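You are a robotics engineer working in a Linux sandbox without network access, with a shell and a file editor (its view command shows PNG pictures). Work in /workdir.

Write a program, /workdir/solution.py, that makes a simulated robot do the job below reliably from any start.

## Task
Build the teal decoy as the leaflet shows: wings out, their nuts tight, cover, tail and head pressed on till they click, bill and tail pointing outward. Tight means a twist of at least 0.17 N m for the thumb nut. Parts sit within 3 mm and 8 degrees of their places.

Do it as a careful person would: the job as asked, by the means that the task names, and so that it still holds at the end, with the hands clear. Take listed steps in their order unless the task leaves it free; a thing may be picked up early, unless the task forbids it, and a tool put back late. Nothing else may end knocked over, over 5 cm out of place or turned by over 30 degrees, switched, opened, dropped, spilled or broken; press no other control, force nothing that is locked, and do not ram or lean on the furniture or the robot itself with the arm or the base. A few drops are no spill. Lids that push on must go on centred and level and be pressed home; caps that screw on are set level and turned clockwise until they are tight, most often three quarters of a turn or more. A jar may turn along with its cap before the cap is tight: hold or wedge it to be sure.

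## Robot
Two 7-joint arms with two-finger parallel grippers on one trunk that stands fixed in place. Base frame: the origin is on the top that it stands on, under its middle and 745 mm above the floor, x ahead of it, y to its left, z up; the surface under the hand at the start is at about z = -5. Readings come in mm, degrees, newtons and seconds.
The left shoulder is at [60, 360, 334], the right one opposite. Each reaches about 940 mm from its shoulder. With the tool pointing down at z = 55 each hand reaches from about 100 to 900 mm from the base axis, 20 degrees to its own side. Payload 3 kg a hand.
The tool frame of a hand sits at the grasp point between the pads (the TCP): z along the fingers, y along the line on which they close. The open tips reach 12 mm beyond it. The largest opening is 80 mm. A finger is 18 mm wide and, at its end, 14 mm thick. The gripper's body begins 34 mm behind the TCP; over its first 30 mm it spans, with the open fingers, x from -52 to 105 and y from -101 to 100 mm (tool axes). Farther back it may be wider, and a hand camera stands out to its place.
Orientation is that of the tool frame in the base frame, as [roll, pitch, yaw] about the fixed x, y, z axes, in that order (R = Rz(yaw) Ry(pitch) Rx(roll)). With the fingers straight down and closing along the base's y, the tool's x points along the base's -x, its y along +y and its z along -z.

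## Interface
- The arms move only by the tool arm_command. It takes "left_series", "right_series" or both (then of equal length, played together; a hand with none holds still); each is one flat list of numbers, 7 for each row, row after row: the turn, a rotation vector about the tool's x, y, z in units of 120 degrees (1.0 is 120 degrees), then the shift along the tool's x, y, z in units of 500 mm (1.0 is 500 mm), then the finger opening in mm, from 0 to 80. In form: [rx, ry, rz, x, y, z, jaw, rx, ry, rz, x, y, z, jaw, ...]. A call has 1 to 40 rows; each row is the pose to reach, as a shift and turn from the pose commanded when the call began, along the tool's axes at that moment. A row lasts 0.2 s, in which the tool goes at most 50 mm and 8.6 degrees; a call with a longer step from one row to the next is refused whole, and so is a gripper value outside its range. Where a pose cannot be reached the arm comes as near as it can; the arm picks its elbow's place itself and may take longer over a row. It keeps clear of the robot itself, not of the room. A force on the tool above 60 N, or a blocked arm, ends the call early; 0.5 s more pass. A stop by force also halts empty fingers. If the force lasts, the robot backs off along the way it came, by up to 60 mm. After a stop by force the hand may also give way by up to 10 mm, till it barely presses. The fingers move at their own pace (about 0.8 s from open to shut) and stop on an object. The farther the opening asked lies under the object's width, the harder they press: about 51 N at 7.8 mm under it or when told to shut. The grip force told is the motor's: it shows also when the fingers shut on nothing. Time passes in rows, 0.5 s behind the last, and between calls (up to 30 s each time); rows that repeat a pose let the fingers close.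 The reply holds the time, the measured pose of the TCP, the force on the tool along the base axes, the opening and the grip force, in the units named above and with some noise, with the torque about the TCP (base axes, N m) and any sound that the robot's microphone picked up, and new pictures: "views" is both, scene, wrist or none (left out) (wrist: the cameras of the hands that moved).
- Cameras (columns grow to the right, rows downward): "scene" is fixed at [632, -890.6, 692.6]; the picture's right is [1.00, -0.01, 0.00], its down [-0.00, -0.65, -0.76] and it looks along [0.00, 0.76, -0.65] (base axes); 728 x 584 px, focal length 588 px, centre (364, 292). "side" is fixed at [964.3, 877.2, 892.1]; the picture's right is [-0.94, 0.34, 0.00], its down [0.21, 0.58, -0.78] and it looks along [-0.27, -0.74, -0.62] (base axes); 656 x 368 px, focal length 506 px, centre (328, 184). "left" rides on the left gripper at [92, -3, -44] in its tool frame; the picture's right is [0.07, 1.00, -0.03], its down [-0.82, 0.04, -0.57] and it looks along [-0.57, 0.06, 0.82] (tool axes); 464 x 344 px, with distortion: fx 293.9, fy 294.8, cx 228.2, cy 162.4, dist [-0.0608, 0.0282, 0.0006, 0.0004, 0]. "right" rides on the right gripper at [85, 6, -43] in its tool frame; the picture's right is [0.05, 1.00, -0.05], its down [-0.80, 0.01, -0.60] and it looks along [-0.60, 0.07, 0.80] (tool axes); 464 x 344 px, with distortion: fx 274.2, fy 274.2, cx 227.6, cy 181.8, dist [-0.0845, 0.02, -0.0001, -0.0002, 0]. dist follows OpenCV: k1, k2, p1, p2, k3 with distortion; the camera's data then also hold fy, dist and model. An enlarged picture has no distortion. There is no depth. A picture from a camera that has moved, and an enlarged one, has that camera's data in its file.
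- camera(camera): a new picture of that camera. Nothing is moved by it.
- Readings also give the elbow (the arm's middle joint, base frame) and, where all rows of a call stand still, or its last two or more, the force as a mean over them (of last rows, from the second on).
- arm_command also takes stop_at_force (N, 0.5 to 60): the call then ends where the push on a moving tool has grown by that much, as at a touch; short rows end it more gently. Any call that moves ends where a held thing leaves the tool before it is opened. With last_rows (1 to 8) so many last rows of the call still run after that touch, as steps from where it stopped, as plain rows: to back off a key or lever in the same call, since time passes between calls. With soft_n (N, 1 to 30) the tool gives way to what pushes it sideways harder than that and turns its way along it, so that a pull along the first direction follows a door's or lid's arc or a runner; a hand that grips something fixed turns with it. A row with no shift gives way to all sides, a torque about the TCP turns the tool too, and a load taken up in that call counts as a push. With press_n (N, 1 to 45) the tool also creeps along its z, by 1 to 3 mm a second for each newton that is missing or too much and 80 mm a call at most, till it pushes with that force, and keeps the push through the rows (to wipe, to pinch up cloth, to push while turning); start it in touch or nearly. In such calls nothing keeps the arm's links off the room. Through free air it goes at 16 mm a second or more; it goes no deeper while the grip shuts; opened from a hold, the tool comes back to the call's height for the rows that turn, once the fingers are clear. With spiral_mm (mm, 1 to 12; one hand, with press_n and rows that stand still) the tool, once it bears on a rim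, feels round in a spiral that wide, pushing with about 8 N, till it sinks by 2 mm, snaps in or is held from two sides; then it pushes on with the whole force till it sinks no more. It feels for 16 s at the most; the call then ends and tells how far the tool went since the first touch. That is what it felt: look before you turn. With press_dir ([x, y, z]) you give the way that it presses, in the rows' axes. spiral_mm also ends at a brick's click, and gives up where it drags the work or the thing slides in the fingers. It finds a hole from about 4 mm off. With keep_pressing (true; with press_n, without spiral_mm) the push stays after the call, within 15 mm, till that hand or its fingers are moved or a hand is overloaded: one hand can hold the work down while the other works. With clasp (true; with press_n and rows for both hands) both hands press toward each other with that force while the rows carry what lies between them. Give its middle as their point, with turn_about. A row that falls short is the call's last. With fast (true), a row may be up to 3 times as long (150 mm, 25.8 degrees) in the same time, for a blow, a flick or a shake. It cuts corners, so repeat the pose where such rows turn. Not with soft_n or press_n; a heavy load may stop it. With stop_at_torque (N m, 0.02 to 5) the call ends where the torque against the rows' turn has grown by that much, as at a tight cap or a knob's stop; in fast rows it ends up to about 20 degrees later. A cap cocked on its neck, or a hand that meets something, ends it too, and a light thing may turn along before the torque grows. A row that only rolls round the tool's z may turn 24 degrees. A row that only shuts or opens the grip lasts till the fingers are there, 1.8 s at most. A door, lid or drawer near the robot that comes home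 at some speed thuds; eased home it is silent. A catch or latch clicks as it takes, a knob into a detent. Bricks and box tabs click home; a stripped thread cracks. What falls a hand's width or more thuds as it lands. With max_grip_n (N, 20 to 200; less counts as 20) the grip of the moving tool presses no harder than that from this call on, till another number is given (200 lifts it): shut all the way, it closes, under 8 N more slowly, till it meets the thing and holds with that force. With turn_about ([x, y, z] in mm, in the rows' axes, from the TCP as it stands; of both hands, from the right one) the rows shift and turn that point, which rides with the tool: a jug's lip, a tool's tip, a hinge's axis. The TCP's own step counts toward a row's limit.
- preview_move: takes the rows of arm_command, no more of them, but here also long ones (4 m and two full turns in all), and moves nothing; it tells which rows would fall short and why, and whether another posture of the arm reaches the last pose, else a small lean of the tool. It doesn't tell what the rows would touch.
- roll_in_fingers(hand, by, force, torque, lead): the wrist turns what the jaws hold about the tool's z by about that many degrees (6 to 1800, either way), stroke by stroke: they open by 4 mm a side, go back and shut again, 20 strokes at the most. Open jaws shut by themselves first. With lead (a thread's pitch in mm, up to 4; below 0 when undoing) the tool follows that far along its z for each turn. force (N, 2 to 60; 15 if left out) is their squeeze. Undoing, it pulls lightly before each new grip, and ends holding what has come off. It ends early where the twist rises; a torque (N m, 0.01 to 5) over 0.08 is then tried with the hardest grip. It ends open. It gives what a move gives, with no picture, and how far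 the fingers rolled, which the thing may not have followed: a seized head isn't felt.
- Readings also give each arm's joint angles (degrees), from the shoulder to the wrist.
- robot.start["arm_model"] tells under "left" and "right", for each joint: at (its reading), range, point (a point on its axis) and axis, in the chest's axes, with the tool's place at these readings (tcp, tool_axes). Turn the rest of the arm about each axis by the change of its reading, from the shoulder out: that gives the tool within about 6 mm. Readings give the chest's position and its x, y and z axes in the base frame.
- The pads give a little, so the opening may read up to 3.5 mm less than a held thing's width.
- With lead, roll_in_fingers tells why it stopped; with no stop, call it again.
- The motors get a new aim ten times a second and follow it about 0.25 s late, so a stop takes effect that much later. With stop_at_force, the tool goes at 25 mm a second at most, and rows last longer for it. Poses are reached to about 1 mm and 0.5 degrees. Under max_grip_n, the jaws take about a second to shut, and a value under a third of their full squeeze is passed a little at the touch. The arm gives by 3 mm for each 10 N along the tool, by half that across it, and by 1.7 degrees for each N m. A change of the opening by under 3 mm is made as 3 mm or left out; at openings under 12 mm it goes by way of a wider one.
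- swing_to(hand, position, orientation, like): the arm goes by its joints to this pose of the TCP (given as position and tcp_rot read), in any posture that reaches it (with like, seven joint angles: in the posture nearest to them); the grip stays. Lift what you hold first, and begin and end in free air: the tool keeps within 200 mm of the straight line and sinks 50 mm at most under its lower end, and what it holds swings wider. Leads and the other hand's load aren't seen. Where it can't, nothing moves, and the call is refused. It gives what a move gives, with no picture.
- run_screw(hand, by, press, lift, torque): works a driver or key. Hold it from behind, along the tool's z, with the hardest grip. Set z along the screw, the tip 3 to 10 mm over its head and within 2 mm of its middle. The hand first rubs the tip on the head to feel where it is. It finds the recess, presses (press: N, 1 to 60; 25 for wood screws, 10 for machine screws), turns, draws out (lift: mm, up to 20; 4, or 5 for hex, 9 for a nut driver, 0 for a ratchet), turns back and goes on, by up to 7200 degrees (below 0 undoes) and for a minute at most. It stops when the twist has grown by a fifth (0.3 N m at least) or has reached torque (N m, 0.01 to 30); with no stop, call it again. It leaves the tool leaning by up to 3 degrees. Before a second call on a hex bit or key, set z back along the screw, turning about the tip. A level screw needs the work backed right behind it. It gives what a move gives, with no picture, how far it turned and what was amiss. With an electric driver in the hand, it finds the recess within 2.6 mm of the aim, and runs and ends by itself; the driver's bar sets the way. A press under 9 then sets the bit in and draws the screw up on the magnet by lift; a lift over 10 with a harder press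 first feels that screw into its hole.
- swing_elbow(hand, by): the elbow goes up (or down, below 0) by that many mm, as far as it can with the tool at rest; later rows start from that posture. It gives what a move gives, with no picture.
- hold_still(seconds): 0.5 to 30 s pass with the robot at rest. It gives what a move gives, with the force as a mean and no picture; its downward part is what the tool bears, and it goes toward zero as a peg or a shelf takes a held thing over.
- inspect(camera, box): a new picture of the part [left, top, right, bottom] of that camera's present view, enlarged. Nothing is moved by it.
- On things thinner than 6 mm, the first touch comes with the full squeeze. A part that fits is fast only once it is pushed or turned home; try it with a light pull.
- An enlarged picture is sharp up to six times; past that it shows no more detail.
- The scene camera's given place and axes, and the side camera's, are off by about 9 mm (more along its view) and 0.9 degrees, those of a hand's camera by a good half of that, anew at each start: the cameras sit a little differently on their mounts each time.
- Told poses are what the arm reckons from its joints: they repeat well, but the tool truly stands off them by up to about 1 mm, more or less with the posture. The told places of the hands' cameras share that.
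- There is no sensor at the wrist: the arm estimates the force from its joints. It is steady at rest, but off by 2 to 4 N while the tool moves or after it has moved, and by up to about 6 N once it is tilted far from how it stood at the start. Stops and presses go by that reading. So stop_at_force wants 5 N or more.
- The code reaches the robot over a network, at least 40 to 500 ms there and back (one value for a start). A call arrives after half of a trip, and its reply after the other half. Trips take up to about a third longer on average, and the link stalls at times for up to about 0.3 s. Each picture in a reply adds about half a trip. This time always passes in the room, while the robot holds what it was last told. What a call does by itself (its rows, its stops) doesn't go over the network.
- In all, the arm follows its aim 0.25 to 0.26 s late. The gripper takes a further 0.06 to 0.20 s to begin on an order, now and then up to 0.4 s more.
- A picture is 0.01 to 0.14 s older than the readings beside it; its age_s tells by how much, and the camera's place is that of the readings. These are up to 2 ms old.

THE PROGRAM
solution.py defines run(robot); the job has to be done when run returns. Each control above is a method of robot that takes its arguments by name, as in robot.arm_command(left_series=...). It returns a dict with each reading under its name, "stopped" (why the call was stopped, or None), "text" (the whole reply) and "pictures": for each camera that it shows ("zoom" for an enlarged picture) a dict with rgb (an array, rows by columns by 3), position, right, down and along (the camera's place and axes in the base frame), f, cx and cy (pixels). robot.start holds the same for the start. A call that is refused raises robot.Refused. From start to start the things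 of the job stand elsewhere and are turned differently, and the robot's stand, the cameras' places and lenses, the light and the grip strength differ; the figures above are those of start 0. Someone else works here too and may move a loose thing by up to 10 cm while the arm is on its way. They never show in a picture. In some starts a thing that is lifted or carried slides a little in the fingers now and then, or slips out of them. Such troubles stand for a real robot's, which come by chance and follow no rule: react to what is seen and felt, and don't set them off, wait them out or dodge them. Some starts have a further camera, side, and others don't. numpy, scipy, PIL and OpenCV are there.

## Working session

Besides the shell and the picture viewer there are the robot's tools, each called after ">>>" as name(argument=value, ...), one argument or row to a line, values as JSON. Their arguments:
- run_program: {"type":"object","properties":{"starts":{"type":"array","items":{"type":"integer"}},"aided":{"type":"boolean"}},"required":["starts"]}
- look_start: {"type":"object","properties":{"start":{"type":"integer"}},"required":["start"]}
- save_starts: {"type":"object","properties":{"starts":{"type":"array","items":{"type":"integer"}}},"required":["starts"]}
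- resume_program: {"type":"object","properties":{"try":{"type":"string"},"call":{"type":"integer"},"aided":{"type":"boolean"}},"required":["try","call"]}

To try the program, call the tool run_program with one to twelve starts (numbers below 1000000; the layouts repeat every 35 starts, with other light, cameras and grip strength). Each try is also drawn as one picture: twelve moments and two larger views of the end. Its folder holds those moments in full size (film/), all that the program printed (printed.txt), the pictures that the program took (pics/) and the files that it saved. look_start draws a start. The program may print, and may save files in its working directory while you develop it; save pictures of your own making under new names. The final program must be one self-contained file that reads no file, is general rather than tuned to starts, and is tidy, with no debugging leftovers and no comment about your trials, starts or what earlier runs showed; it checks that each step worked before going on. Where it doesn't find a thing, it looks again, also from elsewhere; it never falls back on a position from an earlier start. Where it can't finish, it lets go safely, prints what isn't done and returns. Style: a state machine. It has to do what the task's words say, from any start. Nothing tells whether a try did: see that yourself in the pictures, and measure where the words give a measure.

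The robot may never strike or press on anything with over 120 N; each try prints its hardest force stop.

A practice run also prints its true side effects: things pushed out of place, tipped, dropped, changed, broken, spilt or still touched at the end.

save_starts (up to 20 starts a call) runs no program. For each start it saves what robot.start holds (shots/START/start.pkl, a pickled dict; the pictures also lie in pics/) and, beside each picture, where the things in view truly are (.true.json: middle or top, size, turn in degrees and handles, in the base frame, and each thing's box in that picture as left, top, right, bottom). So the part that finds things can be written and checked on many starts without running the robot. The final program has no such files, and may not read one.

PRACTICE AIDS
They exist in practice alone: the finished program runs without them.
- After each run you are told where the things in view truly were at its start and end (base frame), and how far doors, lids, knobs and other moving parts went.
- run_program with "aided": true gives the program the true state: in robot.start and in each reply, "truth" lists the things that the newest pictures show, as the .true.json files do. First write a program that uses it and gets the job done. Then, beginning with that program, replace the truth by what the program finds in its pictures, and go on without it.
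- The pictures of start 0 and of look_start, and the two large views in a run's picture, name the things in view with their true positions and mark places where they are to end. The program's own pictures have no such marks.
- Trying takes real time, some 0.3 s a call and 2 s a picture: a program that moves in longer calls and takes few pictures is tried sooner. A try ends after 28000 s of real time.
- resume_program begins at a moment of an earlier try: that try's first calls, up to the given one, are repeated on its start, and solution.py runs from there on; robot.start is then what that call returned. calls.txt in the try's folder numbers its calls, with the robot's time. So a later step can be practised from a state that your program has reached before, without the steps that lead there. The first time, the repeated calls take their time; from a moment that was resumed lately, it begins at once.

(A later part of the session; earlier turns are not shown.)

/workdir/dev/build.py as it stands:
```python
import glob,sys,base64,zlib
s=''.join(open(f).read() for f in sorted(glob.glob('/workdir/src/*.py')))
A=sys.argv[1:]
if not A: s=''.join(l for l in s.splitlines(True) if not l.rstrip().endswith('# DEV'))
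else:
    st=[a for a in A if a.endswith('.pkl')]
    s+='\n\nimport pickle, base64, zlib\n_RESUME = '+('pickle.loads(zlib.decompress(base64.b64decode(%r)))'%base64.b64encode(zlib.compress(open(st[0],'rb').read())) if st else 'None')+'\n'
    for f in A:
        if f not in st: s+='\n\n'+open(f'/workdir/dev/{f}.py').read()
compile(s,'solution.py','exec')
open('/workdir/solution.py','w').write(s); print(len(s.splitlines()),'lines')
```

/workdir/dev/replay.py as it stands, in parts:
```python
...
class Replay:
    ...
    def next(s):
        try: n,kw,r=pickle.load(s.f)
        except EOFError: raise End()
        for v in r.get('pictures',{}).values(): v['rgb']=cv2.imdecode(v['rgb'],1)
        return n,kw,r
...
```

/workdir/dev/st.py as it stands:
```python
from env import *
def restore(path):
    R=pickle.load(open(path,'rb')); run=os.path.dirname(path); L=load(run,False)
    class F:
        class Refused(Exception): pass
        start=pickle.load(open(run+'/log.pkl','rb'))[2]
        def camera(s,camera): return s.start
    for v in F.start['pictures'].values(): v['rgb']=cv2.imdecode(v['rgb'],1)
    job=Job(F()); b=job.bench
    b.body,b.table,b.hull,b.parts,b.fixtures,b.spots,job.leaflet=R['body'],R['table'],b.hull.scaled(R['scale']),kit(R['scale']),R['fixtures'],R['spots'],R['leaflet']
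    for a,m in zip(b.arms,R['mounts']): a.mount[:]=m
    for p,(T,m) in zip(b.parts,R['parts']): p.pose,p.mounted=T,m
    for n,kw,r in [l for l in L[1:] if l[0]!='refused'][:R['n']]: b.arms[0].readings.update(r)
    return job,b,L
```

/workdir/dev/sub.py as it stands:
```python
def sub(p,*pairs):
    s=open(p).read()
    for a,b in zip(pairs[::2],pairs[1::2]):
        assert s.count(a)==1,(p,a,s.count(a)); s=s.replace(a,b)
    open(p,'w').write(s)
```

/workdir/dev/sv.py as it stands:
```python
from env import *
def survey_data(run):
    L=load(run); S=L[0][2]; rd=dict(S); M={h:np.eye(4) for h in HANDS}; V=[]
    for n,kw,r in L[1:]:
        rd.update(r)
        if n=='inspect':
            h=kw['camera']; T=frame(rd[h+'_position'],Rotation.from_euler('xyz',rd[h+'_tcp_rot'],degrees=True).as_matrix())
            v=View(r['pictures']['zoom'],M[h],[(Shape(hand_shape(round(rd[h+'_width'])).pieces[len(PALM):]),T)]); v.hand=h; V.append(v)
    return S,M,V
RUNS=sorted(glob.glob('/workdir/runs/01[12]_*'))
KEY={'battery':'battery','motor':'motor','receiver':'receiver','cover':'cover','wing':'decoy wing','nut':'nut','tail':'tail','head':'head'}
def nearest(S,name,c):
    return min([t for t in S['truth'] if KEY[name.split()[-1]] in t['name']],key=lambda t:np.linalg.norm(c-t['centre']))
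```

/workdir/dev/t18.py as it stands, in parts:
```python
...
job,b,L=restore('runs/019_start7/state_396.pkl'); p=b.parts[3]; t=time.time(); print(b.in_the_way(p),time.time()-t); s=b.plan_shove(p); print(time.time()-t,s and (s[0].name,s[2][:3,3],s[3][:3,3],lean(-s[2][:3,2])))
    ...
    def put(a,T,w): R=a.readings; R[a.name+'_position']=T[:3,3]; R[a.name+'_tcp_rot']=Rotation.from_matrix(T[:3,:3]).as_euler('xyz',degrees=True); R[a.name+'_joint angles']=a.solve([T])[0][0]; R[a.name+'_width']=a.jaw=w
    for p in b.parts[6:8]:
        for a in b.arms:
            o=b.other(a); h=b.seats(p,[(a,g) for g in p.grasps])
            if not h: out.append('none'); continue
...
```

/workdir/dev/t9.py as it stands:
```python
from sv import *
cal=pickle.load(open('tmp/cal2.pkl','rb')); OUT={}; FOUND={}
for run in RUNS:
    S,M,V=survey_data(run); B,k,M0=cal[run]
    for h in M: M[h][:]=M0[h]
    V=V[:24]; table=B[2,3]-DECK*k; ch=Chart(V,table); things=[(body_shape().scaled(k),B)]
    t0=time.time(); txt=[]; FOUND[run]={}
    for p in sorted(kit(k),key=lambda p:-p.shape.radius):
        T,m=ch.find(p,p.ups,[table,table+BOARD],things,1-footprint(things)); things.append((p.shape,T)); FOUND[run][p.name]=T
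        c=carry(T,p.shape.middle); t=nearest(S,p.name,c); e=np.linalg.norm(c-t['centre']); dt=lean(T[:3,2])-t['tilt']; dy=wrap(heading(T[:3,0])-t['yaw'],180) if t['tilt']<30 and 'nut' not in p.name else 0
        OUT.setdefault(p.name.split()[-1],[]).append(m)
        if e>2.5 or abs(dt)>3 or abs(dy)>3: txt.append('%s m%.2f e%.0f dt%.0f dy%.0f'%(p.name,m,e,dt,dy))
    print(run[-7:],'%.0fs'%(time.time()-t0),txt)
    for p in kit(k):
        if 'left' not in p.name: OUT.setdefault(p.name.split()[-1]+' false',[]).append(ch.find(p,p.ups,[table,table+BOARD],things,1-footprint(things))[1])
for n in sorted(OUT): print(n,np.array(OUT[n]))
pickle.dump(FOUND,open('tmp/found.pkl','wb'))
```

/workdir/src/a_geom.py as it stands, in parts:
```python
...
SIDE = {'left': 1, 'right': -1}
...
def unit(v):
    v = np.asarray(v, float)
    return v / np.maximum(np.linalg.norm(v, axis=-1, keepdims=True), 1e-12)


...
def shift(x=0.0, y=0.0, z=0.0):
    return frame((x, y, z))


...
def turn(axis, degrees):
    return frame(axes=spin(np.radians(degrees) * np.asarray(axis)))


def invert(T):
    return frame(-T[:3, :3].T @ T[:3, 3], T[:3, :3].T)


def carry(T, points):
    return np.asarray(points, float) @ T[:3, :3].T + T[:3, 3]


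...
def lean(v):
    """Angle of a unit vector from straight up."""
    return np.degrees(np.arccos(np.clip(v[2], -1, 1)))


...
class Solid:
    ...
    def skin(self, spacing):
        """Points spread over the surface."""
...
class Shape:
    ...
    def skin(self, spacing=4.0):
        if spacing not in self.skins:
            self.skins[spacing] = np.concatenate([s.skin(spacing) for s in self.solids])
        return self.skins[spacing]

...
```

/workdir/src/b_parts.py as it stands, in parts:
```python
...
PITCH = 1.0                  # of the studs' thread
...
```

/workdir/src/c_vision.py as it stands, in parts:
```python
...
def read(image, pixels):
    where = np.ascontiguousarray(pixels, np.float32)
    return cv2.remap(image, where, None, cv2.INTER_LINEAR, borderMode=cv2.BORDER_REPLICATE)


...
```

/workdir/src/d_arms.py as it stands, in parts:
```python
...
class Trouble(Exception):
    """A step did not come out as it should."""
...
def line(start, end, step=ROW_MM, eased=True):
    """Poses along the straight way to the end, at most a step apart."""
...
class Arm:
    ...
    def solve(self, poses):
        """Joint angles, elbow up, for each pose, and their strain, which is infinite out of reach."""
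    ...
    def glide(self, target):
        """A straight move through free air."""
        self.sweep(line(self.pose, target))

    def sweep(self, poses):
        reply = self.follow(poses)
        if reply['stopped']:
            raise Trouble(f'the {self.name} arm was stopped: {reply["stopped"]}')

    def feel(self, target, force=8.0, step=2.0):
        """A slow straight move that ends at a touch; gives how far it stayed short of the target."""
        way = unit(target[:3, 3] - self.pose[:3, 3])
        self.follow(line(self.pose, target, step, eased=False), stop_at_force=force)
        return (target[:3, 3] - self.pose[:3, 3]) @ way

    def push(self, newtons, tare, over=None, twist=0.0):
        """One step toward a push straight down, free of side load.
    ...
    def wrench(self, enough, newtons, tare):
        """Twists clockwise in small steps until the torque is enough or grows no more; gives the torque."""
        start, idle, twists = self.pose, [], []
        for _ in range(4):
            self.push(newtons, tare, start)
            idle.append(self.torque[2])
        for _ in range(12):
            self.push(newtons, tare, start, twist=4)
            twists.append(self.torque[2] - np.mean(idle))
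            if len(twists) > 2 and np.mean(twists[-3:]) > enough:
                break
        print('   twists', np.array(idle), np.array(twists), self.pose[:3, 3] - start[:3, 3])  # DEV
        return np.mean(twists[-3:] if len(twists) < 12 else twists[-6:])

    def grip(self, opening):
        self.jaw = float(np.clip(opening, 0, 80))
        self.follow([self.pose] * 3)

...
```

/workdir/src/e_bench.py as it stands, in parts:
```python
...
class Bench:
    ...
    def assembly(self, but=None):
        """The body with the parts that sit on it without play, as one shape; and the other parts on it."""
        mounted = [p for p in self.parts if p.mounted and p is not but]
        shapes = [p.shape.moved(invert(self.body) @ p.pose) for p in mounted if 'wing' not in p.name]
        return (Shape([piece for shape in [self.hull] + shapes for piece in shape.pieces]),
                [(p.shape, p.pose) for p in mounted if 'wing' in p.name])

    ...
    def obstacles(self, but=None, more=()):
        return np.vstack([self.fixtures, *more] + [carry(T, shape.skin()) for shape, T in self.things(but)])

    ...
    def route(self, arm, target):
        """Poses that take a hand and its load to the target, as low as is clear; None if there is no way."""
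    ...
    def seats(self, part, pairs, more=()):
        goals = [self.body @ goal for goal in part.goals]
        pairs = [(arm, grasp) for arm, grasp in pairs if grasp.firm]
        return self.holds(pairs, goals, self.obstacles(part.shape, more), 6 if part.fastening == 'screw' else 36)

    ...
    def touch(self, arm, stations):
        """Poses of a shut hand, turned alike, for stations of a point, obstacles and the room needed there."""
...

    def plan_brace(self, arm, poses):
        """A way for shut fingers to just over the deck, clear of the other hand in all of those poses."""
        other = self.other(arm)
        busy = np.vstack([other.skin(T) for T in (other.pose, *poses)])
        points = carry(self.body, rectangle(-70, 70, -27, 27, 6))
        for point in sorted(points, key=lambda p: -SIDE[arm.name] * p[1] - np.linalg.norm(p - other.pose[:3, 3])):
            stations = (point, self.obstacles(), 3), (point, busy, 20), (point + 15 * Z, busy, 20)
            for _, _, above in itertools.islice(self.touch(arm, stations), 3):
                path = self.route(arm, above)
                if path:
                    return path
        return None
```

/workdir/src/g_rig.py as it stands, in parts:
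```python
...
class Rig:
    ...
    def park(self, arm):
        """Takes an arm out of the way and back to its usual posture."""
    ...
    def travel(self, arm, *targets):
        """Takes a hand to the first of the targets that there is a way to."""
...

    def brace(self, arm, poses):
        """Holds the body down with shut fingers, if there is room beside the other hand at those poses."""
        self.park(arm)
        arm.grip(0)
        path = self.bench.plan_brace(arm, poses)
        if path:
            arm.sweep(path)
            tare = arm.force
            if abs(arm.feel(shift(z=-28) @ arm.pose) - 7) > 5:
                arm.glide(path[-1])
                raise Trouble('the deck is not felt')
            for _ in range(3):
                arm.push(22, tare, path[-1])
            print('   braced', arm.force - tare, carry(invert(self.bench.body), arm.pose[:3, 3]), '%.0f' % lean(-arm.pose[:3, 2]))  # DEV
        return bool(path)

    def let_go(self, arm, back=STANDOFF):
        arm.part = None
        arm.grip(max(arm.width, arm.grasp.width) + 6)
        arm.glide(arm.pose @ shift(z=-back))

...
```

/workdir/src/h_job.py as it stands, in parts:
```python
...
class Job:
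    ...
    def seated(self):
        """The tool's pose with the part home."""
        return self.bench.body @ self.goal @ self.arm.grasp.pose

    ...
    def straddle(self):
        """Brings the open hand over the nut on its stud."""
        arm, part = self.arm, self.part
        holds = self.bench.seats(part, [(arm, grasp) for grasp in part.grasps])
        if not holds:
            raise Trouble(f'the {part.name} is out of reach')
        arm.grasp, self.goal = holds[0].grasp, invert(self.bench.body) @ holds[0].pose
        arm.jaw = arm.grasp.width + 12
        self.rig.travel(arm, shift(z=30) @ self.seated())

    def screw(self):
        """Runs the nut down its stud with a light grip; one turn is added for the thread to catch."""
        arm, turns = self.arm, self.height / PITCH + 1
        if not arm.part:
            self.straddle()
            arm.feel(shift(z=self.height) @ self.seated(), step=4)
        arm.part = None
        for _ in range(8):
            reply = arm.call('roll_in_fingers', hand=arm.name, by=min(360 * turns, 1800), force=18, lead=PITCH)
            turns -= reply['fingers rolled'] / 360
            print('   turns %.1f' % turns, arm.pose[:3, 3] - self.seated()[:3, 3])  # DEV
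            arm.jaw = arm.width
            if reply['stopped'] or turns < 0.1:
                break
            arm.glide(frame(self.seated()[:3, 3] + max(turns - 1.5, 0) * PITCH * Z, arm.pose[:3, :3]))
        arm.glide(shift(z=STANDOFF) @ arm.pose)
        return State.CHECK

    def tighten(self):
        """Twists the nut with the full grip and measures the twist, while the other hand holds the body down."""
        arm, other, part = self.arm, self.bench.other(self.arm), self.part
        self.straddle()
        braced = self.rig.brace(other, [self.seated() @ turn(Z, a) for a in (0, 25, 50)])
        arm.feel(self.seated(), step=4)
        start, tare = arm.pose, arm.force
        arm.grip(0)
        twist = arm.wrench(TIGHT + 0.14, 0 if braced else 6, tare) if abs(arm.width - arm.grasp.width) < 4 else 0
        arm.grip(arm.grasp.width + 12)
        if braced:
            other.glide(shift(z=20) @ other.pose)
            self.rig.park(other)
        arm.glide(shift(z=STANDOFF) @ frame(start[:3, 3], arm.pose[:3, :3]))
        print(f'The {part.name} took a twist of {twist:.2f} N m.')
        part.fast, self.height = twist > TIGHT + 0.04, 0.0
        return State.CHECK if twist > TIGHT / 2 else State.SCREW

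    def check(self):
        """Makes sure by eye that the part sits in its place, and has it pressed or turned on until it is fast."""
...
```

```bash
cd /workdir && python3 - <<'EOF'
import sys,re; sys.path.insert(0,'dev')
from sub import sub
s=open('src/e_bench.py').read(); s=s[:s.index('    def plan_brace')]+'''    def plan_wedge(self, arm, poses):
        """A way for shut fingers to where the far wing would swing, were the other hand to turn the body along."""
        other, axis = self.other(arm), poses[0][:3, 3]
        busy = np.vstack([other.skin(T) for T in (other.pose, *poses)])
        wings = np.vstack([carry(T, shape.skin(1.5)) for shape, T in self.assembly()[1]]) - axis
        reach = np.linalg.norm(wings, axis=1)
        clockwise = unit(np.cross(wings[reach.argmax()], Z))
        for share in (0.85, 0.92, 0.75):
            edge = max(wings[abs(reach - share * reach.max()) < 5], key=lambda point: point @ clockwise)
            point = axis + edge + 20 * clockwise - 9 * Z
            for pose, _ in itertools.islice(self.touch(arm, [(point, self.obstacles(), 3), (point, busy, 22)]), 4):
                path = self.route(arm, pose @ shift(z=-30))
                if path:
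                    return path + line(path[-1], pose, 10)
        return None
'''
open('src/e_bench.py','w').write(s)
s=open('src/g_rig.py').read(); a=s.index('    def brace('); b=s.index('    def let_go(')
open('src/g_rig.py','w').write(s[:a]+s[b:])
sub('src/h_job.py',
'while the other hand holds the body down."""','while the other hand wedges the decoy."""',
"""        self.straddle()
        braced = self.rig.brace(other, [self.seated() @ turn(Z, a) for a in (0, 25, 50)])
""","""        self.rig.park(other)
        self.straddle()
        other.grip(0)
        wedging = self.bench.plan_wedge(other, [self.seated() @ turn(Z, a) for a in (0, 25, 50)])
        if wedging:
            other.sweep(wedging)
""","0 if braced else 6","0 if wedging else 6",
"""        if braced:
            other.glide(shift(z=20) @ other.pose)
""","""        if wedging:
            other.glide(other.pose @ shift(z=-30))
""")
sub('dev/t18.py','plan_brace','plan_wedge')
EOF
python3 dev/t18.py
```

```text
None 0.0270383358001709
5.277994632720947 ('left', array([600.6 , 107.67,  18.81]), array([563.9 , 117.51,  18.81]), np.float64(25.000000000000004))
0 [534.0, -32.0] -107.0 ['FAIL 0.9s', '25/27 0.1s', '25/27 0.1s', 'FAIL 0.6s']
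1 [598.0, -22.0] 11.0 ['0/24 0.1s', 'FAIL 0.7s', 'FAIL 0.6s', '0/25 0.1s']
2 [547.0, 53.0] 1.0 ['0/28 0.1s', 'FAIL 0.8s', 'FAIL 0.5s', '0/23 0.1s']
3 [552.0, 47.0] -98.0 ['FAIL 0.8s', '25/26 0.2s', '25/30 0.1s', 'FAIL 0.6s']
4 [501.0, 40.0] -44.0 ['0/28 0.1s', 'FAIL 0.7s', 'FAIL 0.6s', '25/26 0.1s']
5 [467.0, -83.0] -162.0 ['FAIL 0.9s', '0/28 0.1s', '0/21 0.1s', 'FAIL 0.7s']
6 [588.0, 41.0] 160.0 ['FAIL 0.5s', '25/25 0.1s', '0/28 0.1s', 'FAIL 0.9s']
7 [602.0, -20.0] 19.0 ['0/24 0.1s', 'FAIL 0.7s', 'FAIL 0.6s', '0/25 0.1s']
8 [668.0, 52.0] -94.0 ['25/37 0.2s', '25/25 0.1s', '45/49 0.2s', 'FAIL 0.4s']
9 [446.0, 45.0] -179.0 ['FAIL 0.8s', '0/28 0.1s', '0/28 0.1s', 'FAIL 0.9s']
10 [634.0, 115.0] -125.0 ['FAIL 0.6s', '0/22 0.1s', '0/31 0.1s', 'FAIL 0.7s']
11 [570.0, -62.0] 177.0 ['FAIL 0.7s', '0/28 0.1s', '0/28 0.1s', 'FAIL 0.8s']
12 [590.0, 81.0] 96.0 ['45/50 0.2s', 'FAIL 0.6s', '45/49 0.4s', '25/26 0.2s']
13 [490.0, -19.0] 77.0 ['25/41 0.1s', 'FAIL 0.7s', 'FAIL 0.8s', '25/27 0.2s']
14 [493.0, 81.0] -106.0 ['FAIL 0.8s', '25/24 0.1s', '25/30 0.1s', 'FAIL 0.8s']
15 [574.0, 42.0] 159.0 ['FAIL 0.6s', '25/25 0.1s', '0/28 0.1s', 'FAIL 1.0s']
16 [556.0, 59.0] 8.0 ['0/26 0.1s', 'FAIL 0.9s', 'FAIL 0.6s', '0/23 0.1s']
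17 [603.0, 7.0] -1.0 ['0/25 0.1s', 'FAIL 0.8s', 'FAIL 0.6s', '0/25 0.1s']
18 [476.0, 86.0] 92.0 ['25/35 0.1s', 'FAIL 0.8s', 'FAIL 0.7s', 'FAIL 0.7s']
19 [653.0, 22.0] -155.0 ['FAIL 0.6s', '0/24 0.1s', '0/26 0.1s', 'FAIL 0.7s']
20 [627.0, 53.0] 95.0 ['45/50 0.2s', 'FAIL 0.5s', '25/38 0.2s', '25/27 0.2s']
21 [659.0, 60.0] 91.0 ['45/50 0.5s', 'FAIL 0.4s', '25/37 0.2s', '25/25 0.1s']
22 [555.0, 21.0] -168.0 ['FAIL 0.6s', '0/24 0.1s', '0/25 0.1s', 'FAIL 0.8s']
23 [569.0, 6.0] 168.0 ['FAIL 0.7s', '0/28 0.1s', '0/28 0.1s', 'FAIL 0.9s']
24 [602.0, -12.0] 172.0 ['FAIL 0.6s', '0/28 0.1s', '0/28 0.1s', 'FAIL 0.9s']
25 [529.0, 39.0] -172.0 ['FAIL 0.7s', '0/23 0.1s', '0/28 0.1s', 'FAIL 0.9s']
26 [525.0, 86.0] 98.0 ['45/32 0.2s', 'FAIL 0.8s', 'FAIL 0.9s', '45/26 0.9s']
27 [627.0, -7.0] 13.0 ['0/25 0.1s', 'FAIL 0.7s', 'FAIL 0.7s', '0/25 0.1s']
28 [513.0, -6.0] -19.0 ['0/28 0.1s', 'FAIL 1.0s', 'FAIL 0.7s', '0/28 0.1s']
29 [488.0, -17.0] -173.0 ['FAIL 0.9s', '0/25 0.1s', '0/24 0.1s', 'FAIL 1.0s']
30 [687.0, -40.0] -87.0 ['25/35 0.3s', '25/29 0.2s', 'FAIL 0.5s', 'FAIL 0.2s']
31 [487.0, -5.0] -63.0 ['FAIL 0.9s', 'FAIL 0.8s', 'FAIL 0.9s', '25/29 0.1s']
32 [641.0, 19.0] -32.0 ['0/28 0.1s', 'FAIL 1.0s', 'FAIL 0.4s', '25/28 0.1s']
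33 [544.0, 29.0] -158.0 ['FAIL 0.7s', '0/23 0.1s', '0/25 0.1s', 'FAIL 0.9s']
34 [580.0, 52.0] -161.0 ['FAIL 0.7s', '0/23 0.1s', '0/26 0.1s', 'FAIL 0.9s']
```

```bash
cd /workdir && cp tmp/found.pkl tmp/found_old.pkl && sed -i 's/pickle.dump(FOUND.*$/pass/' dev/t9.py && timeout 560 python3 dev/t9.py 2>&1 | cut -c1-250 | tail -50
```

```text
_start2 24s ['motor m0.45 e3 dt1 dy0', 'right nut m0.67 e1 dt3 dy0']
_start3 26s ['receiver m0.47 e1 dt179 dy-1']
start12 32s ['motor m0.60 e5 dt1 dy-0']
start14 29s ['battery m0.60 e3 dt1 dy0', 'motor m0.51 e4 dt2 dy1']
start20 29s ['cover m0.62 e9 dt8 dy-0', 'right nut m0.61 e1 dt3 dy0']
start22 29s []
start30 31s ['receiver m0.52 e2 dt179 dy0']
_start4 33s ['motor m0.58 e4 dt2 dy0']
_start7 30s ['motor m0.56 e3 dt0 dy0', 'receiver m0.63 e2 dt178 dy-0', 'left nut m0.59 e3 dt-1 dy0']
_start8 27s ['motor m0.50 e3 dt-8 dy0', 'receiver m0.59 e2 dt180 dy-0']
battery [0.79 0.57 0.64 0.6  0.52 0.59 0.54 0.62 0.64 0.67]
battery false [0.27 0.2  0.17 0.22 0.24 0.15 0.24 0.34 0.28 0.26]
cover [0.75 0.65 0.67 0.7  0.62 0.73 0.68 0.75 0.68 0.68]
cover false [0.45 0.13 0.   0.   0.17 0.31 0.29 0.57 0.   0.34]
head [0.69 0.6  0.65 0.6  0.56 0.68 0.53 0.61 0.65 0.66]
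head false [0.18 0.03 0.2  0.49 0.18 0.41 0.13 0.15 0.61 0.02]
motor [0.45 0.52 0.6  0.51 0.54 0.51 0.49 0.58 0.56 0.5 ]
motor false [0.38 0.3  0.19 0.33 0.34 0.25 0.36 0.3  0.2  0.27]
nut [0.67 0.61 0.68 0.64 0.64 0.44 0.66 0.63 0.61 0.59 0.63 0.59 0.65 0.64 0.66 0.67 0.62 0.59 0.58 0.57]
nut false [0.45 0.21 0.34 0.45 0.43 0.43 0.31 0.34 0.56 0.16]
receiver [0.62 0.47 0.55 0.6  0.47 0.6  0.52 0.63 0.63 0.59]
receiver false [0.01 0.   0.   0.07 0.   0.01 0.   0.   0.02 0.06]
tail [0.75 0.62 0.71 0.68 0.6  0.69 0.64 0.67 0.67 0.74]
tail false [0.   0.05 0.   0.02 0.12 0.41 0.   0.02 0.01 0.  ]
wing [0.68 0.75 0.7  0.69 0.76 0.72 0.74 0.69 0.7  0.71 0.72 0.76 0.71 0.77 0.65 0.75 0.74 0.76 0.71 0.77]
wing false [0.17 0.22 0.02 0.06 0.15 0.2  0.16 0.08 0.1  0.23]
```

```bash
cd /workdir && python3 - <<'EOF'
import sys,re; sys.path.insert(0,'dev')
from sub import sub
s=open('src/e_bench.py').read(); s=s[:s.index('    def plan_wedge')]+'''    def wedges(self, arm, stroke):
        """Poses for shut fingers where the far wing would swing, were the other hand to turn the body along."""
        axis, obstacles = stroke[0][:3, 3], self.obstacles()
        busy = np.vstack([self.other(arm).skin(T) for T in (shift(z=30) @ stroke[0], *stroke)])
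        wings = np.vstack([carry(T, shape.skin(1.5)) for shape, T in self.assembly()[1]]) - axis
        reach = np.linalg.norm(wings, axis=1)
        clockwise = unit(np.cross(wings[reach.argmax()], Z))
        for share in (0.85, 0.92):
            edge = max(wings[abs(reach - share * reach.max()) < 5], key=lambda point: point @ clockwise)
            point = axis + edge + 20 * clockwise - 9 * Z
            yield from (pose for pose, _ in self.touch(arm, [(point, obstacles, 3), (point, busy, 22)]))

    def plan_twist(self, part):
        """A hold for turning a nut on its stud, if there is one, and poses for the other hand as a wedge."""
        pairs = [(arm, grasp) for arm in self.arms for grasp in part.grasps if grasp.firm]
        best = None
        for hold in self.holds(pairs, [self.body @ part.goals[0]], self.obstacles(part.shape), 6):
            stroke = [hold.pose @ hold.grasp.pose @ turn(Z, a) for a in (0, STROKE / 2, STROKE)]
            if hold.arm.solve(stroke)[1].max() < np.inf:
                best, wedges = best or hold, list(itertools.islice(self.wedges(self.other(hold.arm), stroke), 6))
                if len(wedges) > 1:
                    return hold, wedges
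        return best, []
'''
open('src/e_bench.py','w').write(s)
sub('src/d_arms.py',"GIVE = ","STROKE = 56   # degrees through which a nut is twisted with the full grip\nGIVE = ",
"""        for _ in range(12):
            self.push(newtons, tare, start, twist=4)""","""        for _ in range(0, STROKE, 4):
            self.push(newtons, tare, start, twist=4)""",
"""                break
        print('   twists', np.array(idle), np.array(twists), self.pose[:3, 3] - start[:3, 3])  # DEV
        return np.mean(twists[-3:] if len(twists) < 12 else twists[-6:])
""","""                print('   twists', np.array(idle), np.array(twists), self.pose[:3, 3] - start[:3, 3])  # DEV
                return np.mean(twists[-3:])
        print('   twists', np.array(idle), np.array(twists), self.pose[:3, 3] - start[:3, 3])  # DEV
        return np.mean(twists[-6:])
""")
sub('src/h_job.py',
'''        """Brings the open hand over the nut on its stud."""
        arm, part = self.arm, self.part
        holds = self.bench.seats(part, [(arm, grasp) for grasp in part.grasps])
        if not holds:
            raise Trouble(f'the {part.name} is out of reach')
        arm.grasp, self.goal = holds[0].grasp, invert(self.bench.body) @ holds[0].pose
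        arm.jaw = arm.grasp.width + 12
        self.rig.travel(arm, shift(z=30) @ self.seated())
''','''        """Brings an open hand over the nut on its stud; gives the poses in which the other could wedge."""
        hold, wedges = self.bench.plan_twist(self.part)
        if not hold:
            raise Trouble(f'the {self.part.name} is out of reach')
        self.arm, self.goal = hold.arm, self.part.goals[0]
        self.arm.grasp, self.arm.jaw = hold.grasp, hold.grasp.width + 12
        self.rig.park(self.bench.other(self.arm))
        self.rig.travel(self.arm, shift(z=30) @ self.seated())
        return wedges
''',
"""        arm, turns = self.arm, self.height / PITCH + 1
        if not arm.part:
            self.straddle()
            arm.feel(shift(z=self.height) @ self.seated(), step=4)
        arm.part = None
""","""        if not self.arm.part:
            self.straddle()
            self.arm.feel(shift(z=self.height) @ self.seated(), step=4)
        arm, turns = self.arm, self.height / PITCH + 1
        arm.part = None
""",
"""        arm, other, part = self.arm, self.bench.other(self.arm), self.part
        self.rig.park(other)
        self.straddle()
        other.grip(0)
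        wedging = self.bench.plan_wedge(other, [self.seated() @ turn(Z, a) for a in (0, 25, 50)])
        if wedging:
            other.sweep(wedging)
""","""        wedges = self.straddle()
        arm, other, part = self.arm, self.bench.other(self.arm), self.part
        other.grip(0)
        wedging = next(filter(None, (self.bench.route(other, T @ shift(z=-30)) for T in wedges)), None)
        print('   wedged', bool(wedging))  # DEV
        if wedging:
            other.sweep(wedging)
            other.feel(wedging[-1] @ shift(z=30), 6, step=4)
""")
s=open('dev/t18.py').read(); s=s[:s.index("        for a in b.arms:\n            o=b.other")]+'''        t=time.time(); h,W=b.plan_twist(p); a=h.arm; o=b.other(a); T=h.pose@h.grasp.pose; put(a,shift(z=30)@T,36); put(o,shift(470,SIDE[o.name]*540,300)@turn(Y,180),0)
        path=next(filter(None,(b.route(o,T@shift(z=-30)) for T in W)),None); out.append('%s %d %s %.0fs'%(a.name[0],len(W),'FAIL' if not path else '%d'%lean(-path[-1][:3,2]),time.time()-t))
    print(st,out,end='; ')
'''
open('dev/t18.py','w').write(s)
EOF
python3 dev/t18.py; python3 dev/build.py logwrap
```

```text
None 0.02882981300354004
6.829445123672485 ('left', array([600.6 , 107.67,  18.81]), array([563.9 , 117.51,  18.81]), np.float64(25.000000000000004))
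0 ['l 6 0 1s', 'l 6 25 0s']; 1 ['l 6 0 0s', 'r 6 0 0s']; 2 ['r 6 FAIL 3s', 'r 6 25 0s']; 3 ['l 6 0 1s', 'l 6 25 1s']; 4 ['r 2 FAIL 1s', 'r 6 25 0s']; 5 ['l 6 FAIL 3s', 'l 6 25 0s']; 6 ['r 6 25 0s', 'l 6 0 0s']; 7 ['l 6 0 0s', 'r 6 0 0s']; 8 ['l 6 FAIL 2s', 'l 3 45 0s']; 9 ['r 6 0 0s', 'l 6 0 1s']; 10 ['l 6 FAIL 3s', 'l 6 25 0s']; 11 ['r 6 0 0s', 'l 6 0 1s']; 12 ['l 2 45 5s', 'r 6 25 2s']; 13 ['l 6 25 0s', 'r 6 0 1s']; 14 ['r 6 25 1s', 'l 6 25 1s']; 15 ['r 6 25 0s', 'l 6 0 0s']; 16 ['r 6 FAIL 3s', 'r 6 25 1s']; 17 ['l 6 0 0s', 'r 6 0 0s']; 18 ['l 6 25 1s', 'r 5 25 2s']; 19 ['r 6 0 0s', 'l 6 0 0s']; 20 ['l 2 45 4s', 'r 6 25 1s']; 21 ['l 0 FAIL 5s', 'r 6 0 2s']; 22 ['l 2 FAIL 2s', 'l 6 25 0s']; 23 ['r 6 0 0s', 'l 6 0 0s']; 24 ['r 6 0 0s', 'l 6 0 0s']; 25 ['r 6 0 1s', 'l 6 0 1s']; 26 ['l 4 45 2s', 'r 3 25 2s']; 27 ['l 6 0 0s', 'r 6 0 0s']; 28 ['r 6 FAIL 3s', 'r 6 25 1s']; 29 ['r 6 0 1s', 'l 6 0 1s']; 30 ['r 6 25 1s', 'r 0 FAIL 4s']; 31 ['l 4 0 1s', 'r 6 25 1s']; 32 ['l 6 0 0s', 'r 6 25 0s']; 33 ['l 4 FAIL 2s', 'r 6 FAIL 3s']; 34 ['l 4 FAIL 2s', 'l 6 25 0s']; 1944 lines
```

```bash
cd /workdir && python3 - <<'EOF'
import sys,re; sys.path.insert(0,'dev')
from sub import sub
sub('src/e_bench.py',"""        best = None
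        for hold in self.holds(pairs, [self.body @ part.goals[0]], self.obstacles(part.shape), 6):
""","""        holds, best = self.holds(pairs, [self.body @ part.goals[0]], self.obstacles(part.shape), 6), None
        for hold in sorted(holds, key=lambda h: h.cost - SIDE[h.arm.name] * (h.pose - self.body)[1, 3] / 5):
""")
EOF
python3 dev/t18.py | tail -1 | tr ';' '\n' | grep FAIL; python3 dev/build.py logwrap
```

```text
 8 ['l 6 FAIL 2s', 'l 3 45 0s']
 21 ['r 0 FAIL 5s', 'r 5 45 1s']
 30 ['l 6 25 1s', 'l 0 FAIL 3s']
1944 lines
```

>>> run_program(
  starts=[7,14,12,22],
  aided=true,
)

```text
start 7: the program ran to its end; ended at 2722 s after 964 calls; force stops 0; side effects: none; picture: runs/020_start7/film.png
truly, at the start (base frame, mm): teal decoy body middle [602.0, -20.0, 44.0], turned 19.0 degrees; decoy battery pack middle [629.0, 192.0, 35.0], turned 80.0 degrees; wing motor middle [675.0, 326.0, 29.0], turned 118.0 degrees; remote receiver middle [581.0, 355.0, 25.0], turned 165.0 degrees; decoy wing middle [546.0, -305.0, 15.0], turned -80.0 degrees; decoy wing middle [573.0, -199.0, 14.0], turned 70.0 degrees; back cover middle [514.0, 144.0, 14.0], turned 11.0 degrees; thumb nut middle [754.0, -247.0, 3.0], turned 166.0 degrees; thumb nut middle [666.0, -297.0, 15.0], turned -1.0 degrees; decoy tail middle [456.0, 312.0, 22.0], turned 58.0 degrees; decoy head middle [467.0, 236.0, 25.0], turned -17.0 degrees; orange parts board middle [548.0, 269.0, 1.0], turned 80.0 degrees; wing board middle [583.0, -268.0, 5.0], turned 83.0 degrees
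truly, at the end (base frame, mm): teal decoy body middle [635.0, -47.0, 44.0], turned -75.0 degrees; decoy battery pack middle [627.0, -21.0, 48.0], turned -75.0 degrees; wing motor middle [636.0, -55.0, 54.0], turned -75.0 degrees; remote receiver middle [644.0, -83.0, 59.0], turned -75.0 degrees; decoy wing middle [745.0, -17.0, 73.0], turned -75.0 degrees; decoy wing middle [524.0, -77.0, 73.0], turned -75.0 degrees; back cover middle [635.0, -48.0, 71.0], turned -74.0 degrees; thumb nut middle [674.0, -28.0, 87.0], turned -2.0 degrees; thumb nut middle [591.0, -51.0, 87.0], turned -125.0 degrees; decoy tail middle [536.0, 330.0, 16.0], turned 36.0 degrees; decoy head middle [469.0, 235.0, 25.0], turned -17.0 degrees; orange t-shirt middle [477.0, 679.0, 23.0], its own corners (two of the hem, then the upper outer ends) [[532.0, 555.0, -3.0], [487.0, 778.0, -3.0], [386.0, 667.0, -1.0], [440.0, 599.0, -4.0]], the middle of its top edge [398.0, 698.0, 8.0], 18% lying open; orange parts board middle [551.0, 268.0, 1.0], turned 80.0 degrees; wing board middle [581.0, -272.0, 5.0], turned 83.0 degrees
truly, parts that move: brown card box right front ear turns from 90 (shut) to 0 (open) degrees: -0 at the start, -0 to -0 on the way, -0 at the end; brown card box front wall turns from 90 (shut) to 0 (open) degrees: -0 at the start, -0 to -0 on the way, -0 at the end; brown card box wall top turns from 90 (shut) to 0 (open) degrees: -0 at the start, -0 to -0 on the way, -0 at the end
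troubles 4 | Not done: tail, head | real 2885 cpu 258

start 14: the program ran to its end; ended at 2080 s after 715 calls; force stops 0; side effects: none; picture: runs/020_start14/film.png
truly, at the start (base frame, mm): teal decoy body middle [493.0, 81.0, 41.0], turned -106.0 degrees; decoy battery pack middle [625.0, 495.0, 33.0], turned -122.0 degrees; wing motor middle [670.0, 287.0, 15.0], turned -27.0 degrees; remote receiver middle [708.0, 422.0, -1.0], turned 96.0 degrees; decoy wing middle [508.0, -136.0, 13.0], turned -88.0 degrees; decoy wing middle [711.0, -62.0, -3.0], turned -178.0 degrees; back cover middle [555.0, 392.0, 17.0], turned -74.0 degrees; thumb nut middle [702.0, -279.0, 0.0], turned -35.0 degrees; thumb nut middle [662.0, -161.0, 13.0], turned 162.0 degrees; decoy tail middle [427.0, 443.0, 20.0], turned 159.0 degrees; decoy head middle [486.0, 331.0, 24.0], turned 86.0 degrees; wing board middle [569.0, -173.0, 2.0], turned 107.0 degrees; orange parts board middle [545.0, 403.0, -1.0], turned 100.0 degrees
truly, at the end (base frame, mm): teal decoy body middle [533.0, 30.0, 41.0], turned -40.0 degrees; decoy battery pack middle [513.0, 47.0, 45.0], turned 140.0 degrees; wing motor middle [540.0, 24.0, 51.0], turned -40.0 degrees; remote receiver middle [562.0, 5.0, 56.0], turned 140.0 degrees; decoy wing middle [607.0, 117.0, 70.0], turned -40.0 degrees; decoy wing middle [459.0, -58.0, 70.0], turned -41.0 degrees; back cover middle [534.0, 29.0, 68.0], turned 140.0 degrees; thumb nut middle [499.0, 1.0, 84.0], turned 13.0 degrees; thumb nut middle [555.0, 68.0, 84.0], turned -92.0 degrees; decoy tail middle [617.0, -42.0, 71.0], turned -40.0 degrees; decoy head middle [454.0, 96.0, 87.0], turned -40.0 degrees; orange parts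 board middle [545.0, 403.0, -1.0], turned 100.0 degrees; orange t-shirt middle [476.0, 764.0, 20.0], its own corners (two of the hem, then the upper outer ends) [[532.0, 641.0, -6.0], [484.0, 864.0, -6.0], [384.0, 751.0, -4.0], [439.0, 684.0, -6.0]], the middle of its top edge [396.0, 782.0, 5.0], 18% lying open
troubles 3 | In place, but not found to be fast: right nut, left nut | real 2346 cpu 85

start 12: the program ran to its end; ended at 640 s after 187 calls; force stops 0; side effects: td body is still touched; picture: runs/020_start12/film.png
truly, at the start (base frame, mm): teal decoy body middle [590.0, 81.0, 49.0], turned 96.0 degrees; decoy battery pack middle [640.0, 303.0, 40.0], turned 65.0 degrees; wing motor middle [547.0, 443.0, 35.0], turned -153.0 degrees; remote receiver middle [689.0, 391.0, 18.0], turned 167.0 degrees; decoy wing middle [619.0, -297.0, 13.0], turned -161.0 degrees; decoy wing middle [563.0, -136.0, 18.0], turned -87.0 degrees; back cover middle [558.0, 342.0, 24.0], turned -42.0 degrees; thumb nut middle [723.0, -159.0, 18.0], turned -100.0 degrees; thumb nut middle [738.0, -320.0, 12.0], turned 7.0 degrees; decoy tail middle [443.0, 396.0, 27.0], turned 155.0 degrees; decoy head middle [475.0, 314.0, 44.0], turned 89.0 degrees; orange parts board middle [548.0, 364.0, 6.0], turned 99.0 degrees; wing board middle [607.0, -206.0, 8.0], turned 98.0 degrees
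truly, at the end (base frame, mm): teal decoy body middle [479.0, 539.0, 259.0], turned -180.0 degrees; decoy battery pack middle [507.0, 540.0, 264.0], turned -180.0 degrees; wing motor middle [471.0, 540.0, 270.0], turned -180.0 degrees; remote receiver middle [689.0, 391.0, 18.0], turned 167.0 degrees; decoy wing middle [619.0, -297.0, 13.0], turned -161.0 degrees; decoy wing middle [563.0, -136.0, 18.0], turned -87.0 degrees; back cover middle [558.0, 342.0, 24.0], turned -42.0 degrees; thumb nut middle [723.0, -159.0, 18.0], turned -100.0 degrees; thumb nut middle [738.0, -320.0, 12.0], turned 7.0 degrees; decoy tail middle [443.0, 396.0, 27.0], turned 155.0 degrees; decoy head middle [475.0, 314.0, 44.0], turned 89.0 degrees; orange t-shirt middle [457.0, 717.0, 27.0], its own corners (two of the hem, then the upper outer ends) [[519.0, 596.0, 2.0], [460.0, 816.0, 1.0], [366.0, 699.0, 4.0], [424.0, 634.0, 1.0]], the middle of its top edge [376.0, 731.0, 13.0], 18% lying open; orange parts board middle [548.0, 364.0, 6.0], turned 99.0 degrees
troubles 9 | Not done: motor, receiver, cover, right wing, left wing, right nut, left nut, tail, head | real 707 cpu 70

start 22: the program ran to its end; ended at 2069 s after 660 calls; force stops 0; side effects: td wing board was pushed out of place; picture: runs/020_start22/film.png
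truly, at the start (base frame, mm): teal decoy body middle [555.0, 21.0, 43.0], turned -168.0 degrees; decoy battery pack middle [634.0, 384.0, 34.0], turned 13.0 degrees; wing motor middle [689.0, 492.0, 11.0], turned -88.0 degrees; remote receiver middle [549.0, 461.0, 23.0], turned -123.0 degrees; decoy wing middle [546.0, -301.0, 14.0], turned 105.0 degrees; decoy wing middle [561.0, -188.0, 14.0], turned -121.0 degrees; back cover middle [542.0, 379.0, 17.0], turned -50.0 degrees; thumb nut middle [696.0, -280.0, 14.0], turned 88.0 degrees; thumb nut middle [687.0, -166.0, 14.0], turned 159.0 degrees; decoy tail middle [381.0, 406.0, 21.0], turned 65.0 degrees; decoy head middle [525.0, 212.0, 13.0], turned -147.0 degrees; wing board middle [590.0, -220.0, 4.0], turned 91.0 degrees; orange parts board middle [509.0, 376.0, 0.0], turned 111.0 degrees
truly, at the end (base frame, mm): teal decoy body middle [588.0, -72.0, 43.0], turned -49.0 degrees; decoy battery pack middle [570.0, -51.0, 48.0], turned -49.0 degrees; wing motor middle [593.0, -78.0, 53.0], turned -49.0 degrees; remote receiver middle [613.0, -100.0, 58.0], turned 131.0 degrees; decoy wing middle [674.0, 4.0, 73.0], turned -49.0 degrees; decoy wing middle [501.0, -147.0, 73.0], turned -49.0 degrees; back cover middle [588.0, -72.0, 70.0], turned -48.0 degrees; thumb nut middle [550.0, -94.0, 87.0], turned 50.0 degrees; thumb nut middle [615.0, -37.0, 87.0], turned -152.0 degrees; decoy tail middle [660.0, -155.0, 73.0], turned -48.0 degrees; decoy head middle [519.0, 6.0, 90.0], turned -49.0 degrees; orange t-shirt middle [431.0, 727.0, 22.0], its own corners (two of the hem, then the upper outer ends) [[489.0, 605.0, -4.0], [437.0, 827.0, -4.0], [339.0, 712.0, -2.0], [396.0, 646.0, -5.0]], the middle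 of its top edge [351.0, 744.0, 7.0], 18% lying open; orange parts board middle [509.0, 376.0, 0.0], turned 111.0 degrees; wing board middle [538.0, -338.0, 4.0], turned 84.0 degrees
troubles 4 | The decoy is built. | real 2253 cpu 99
```

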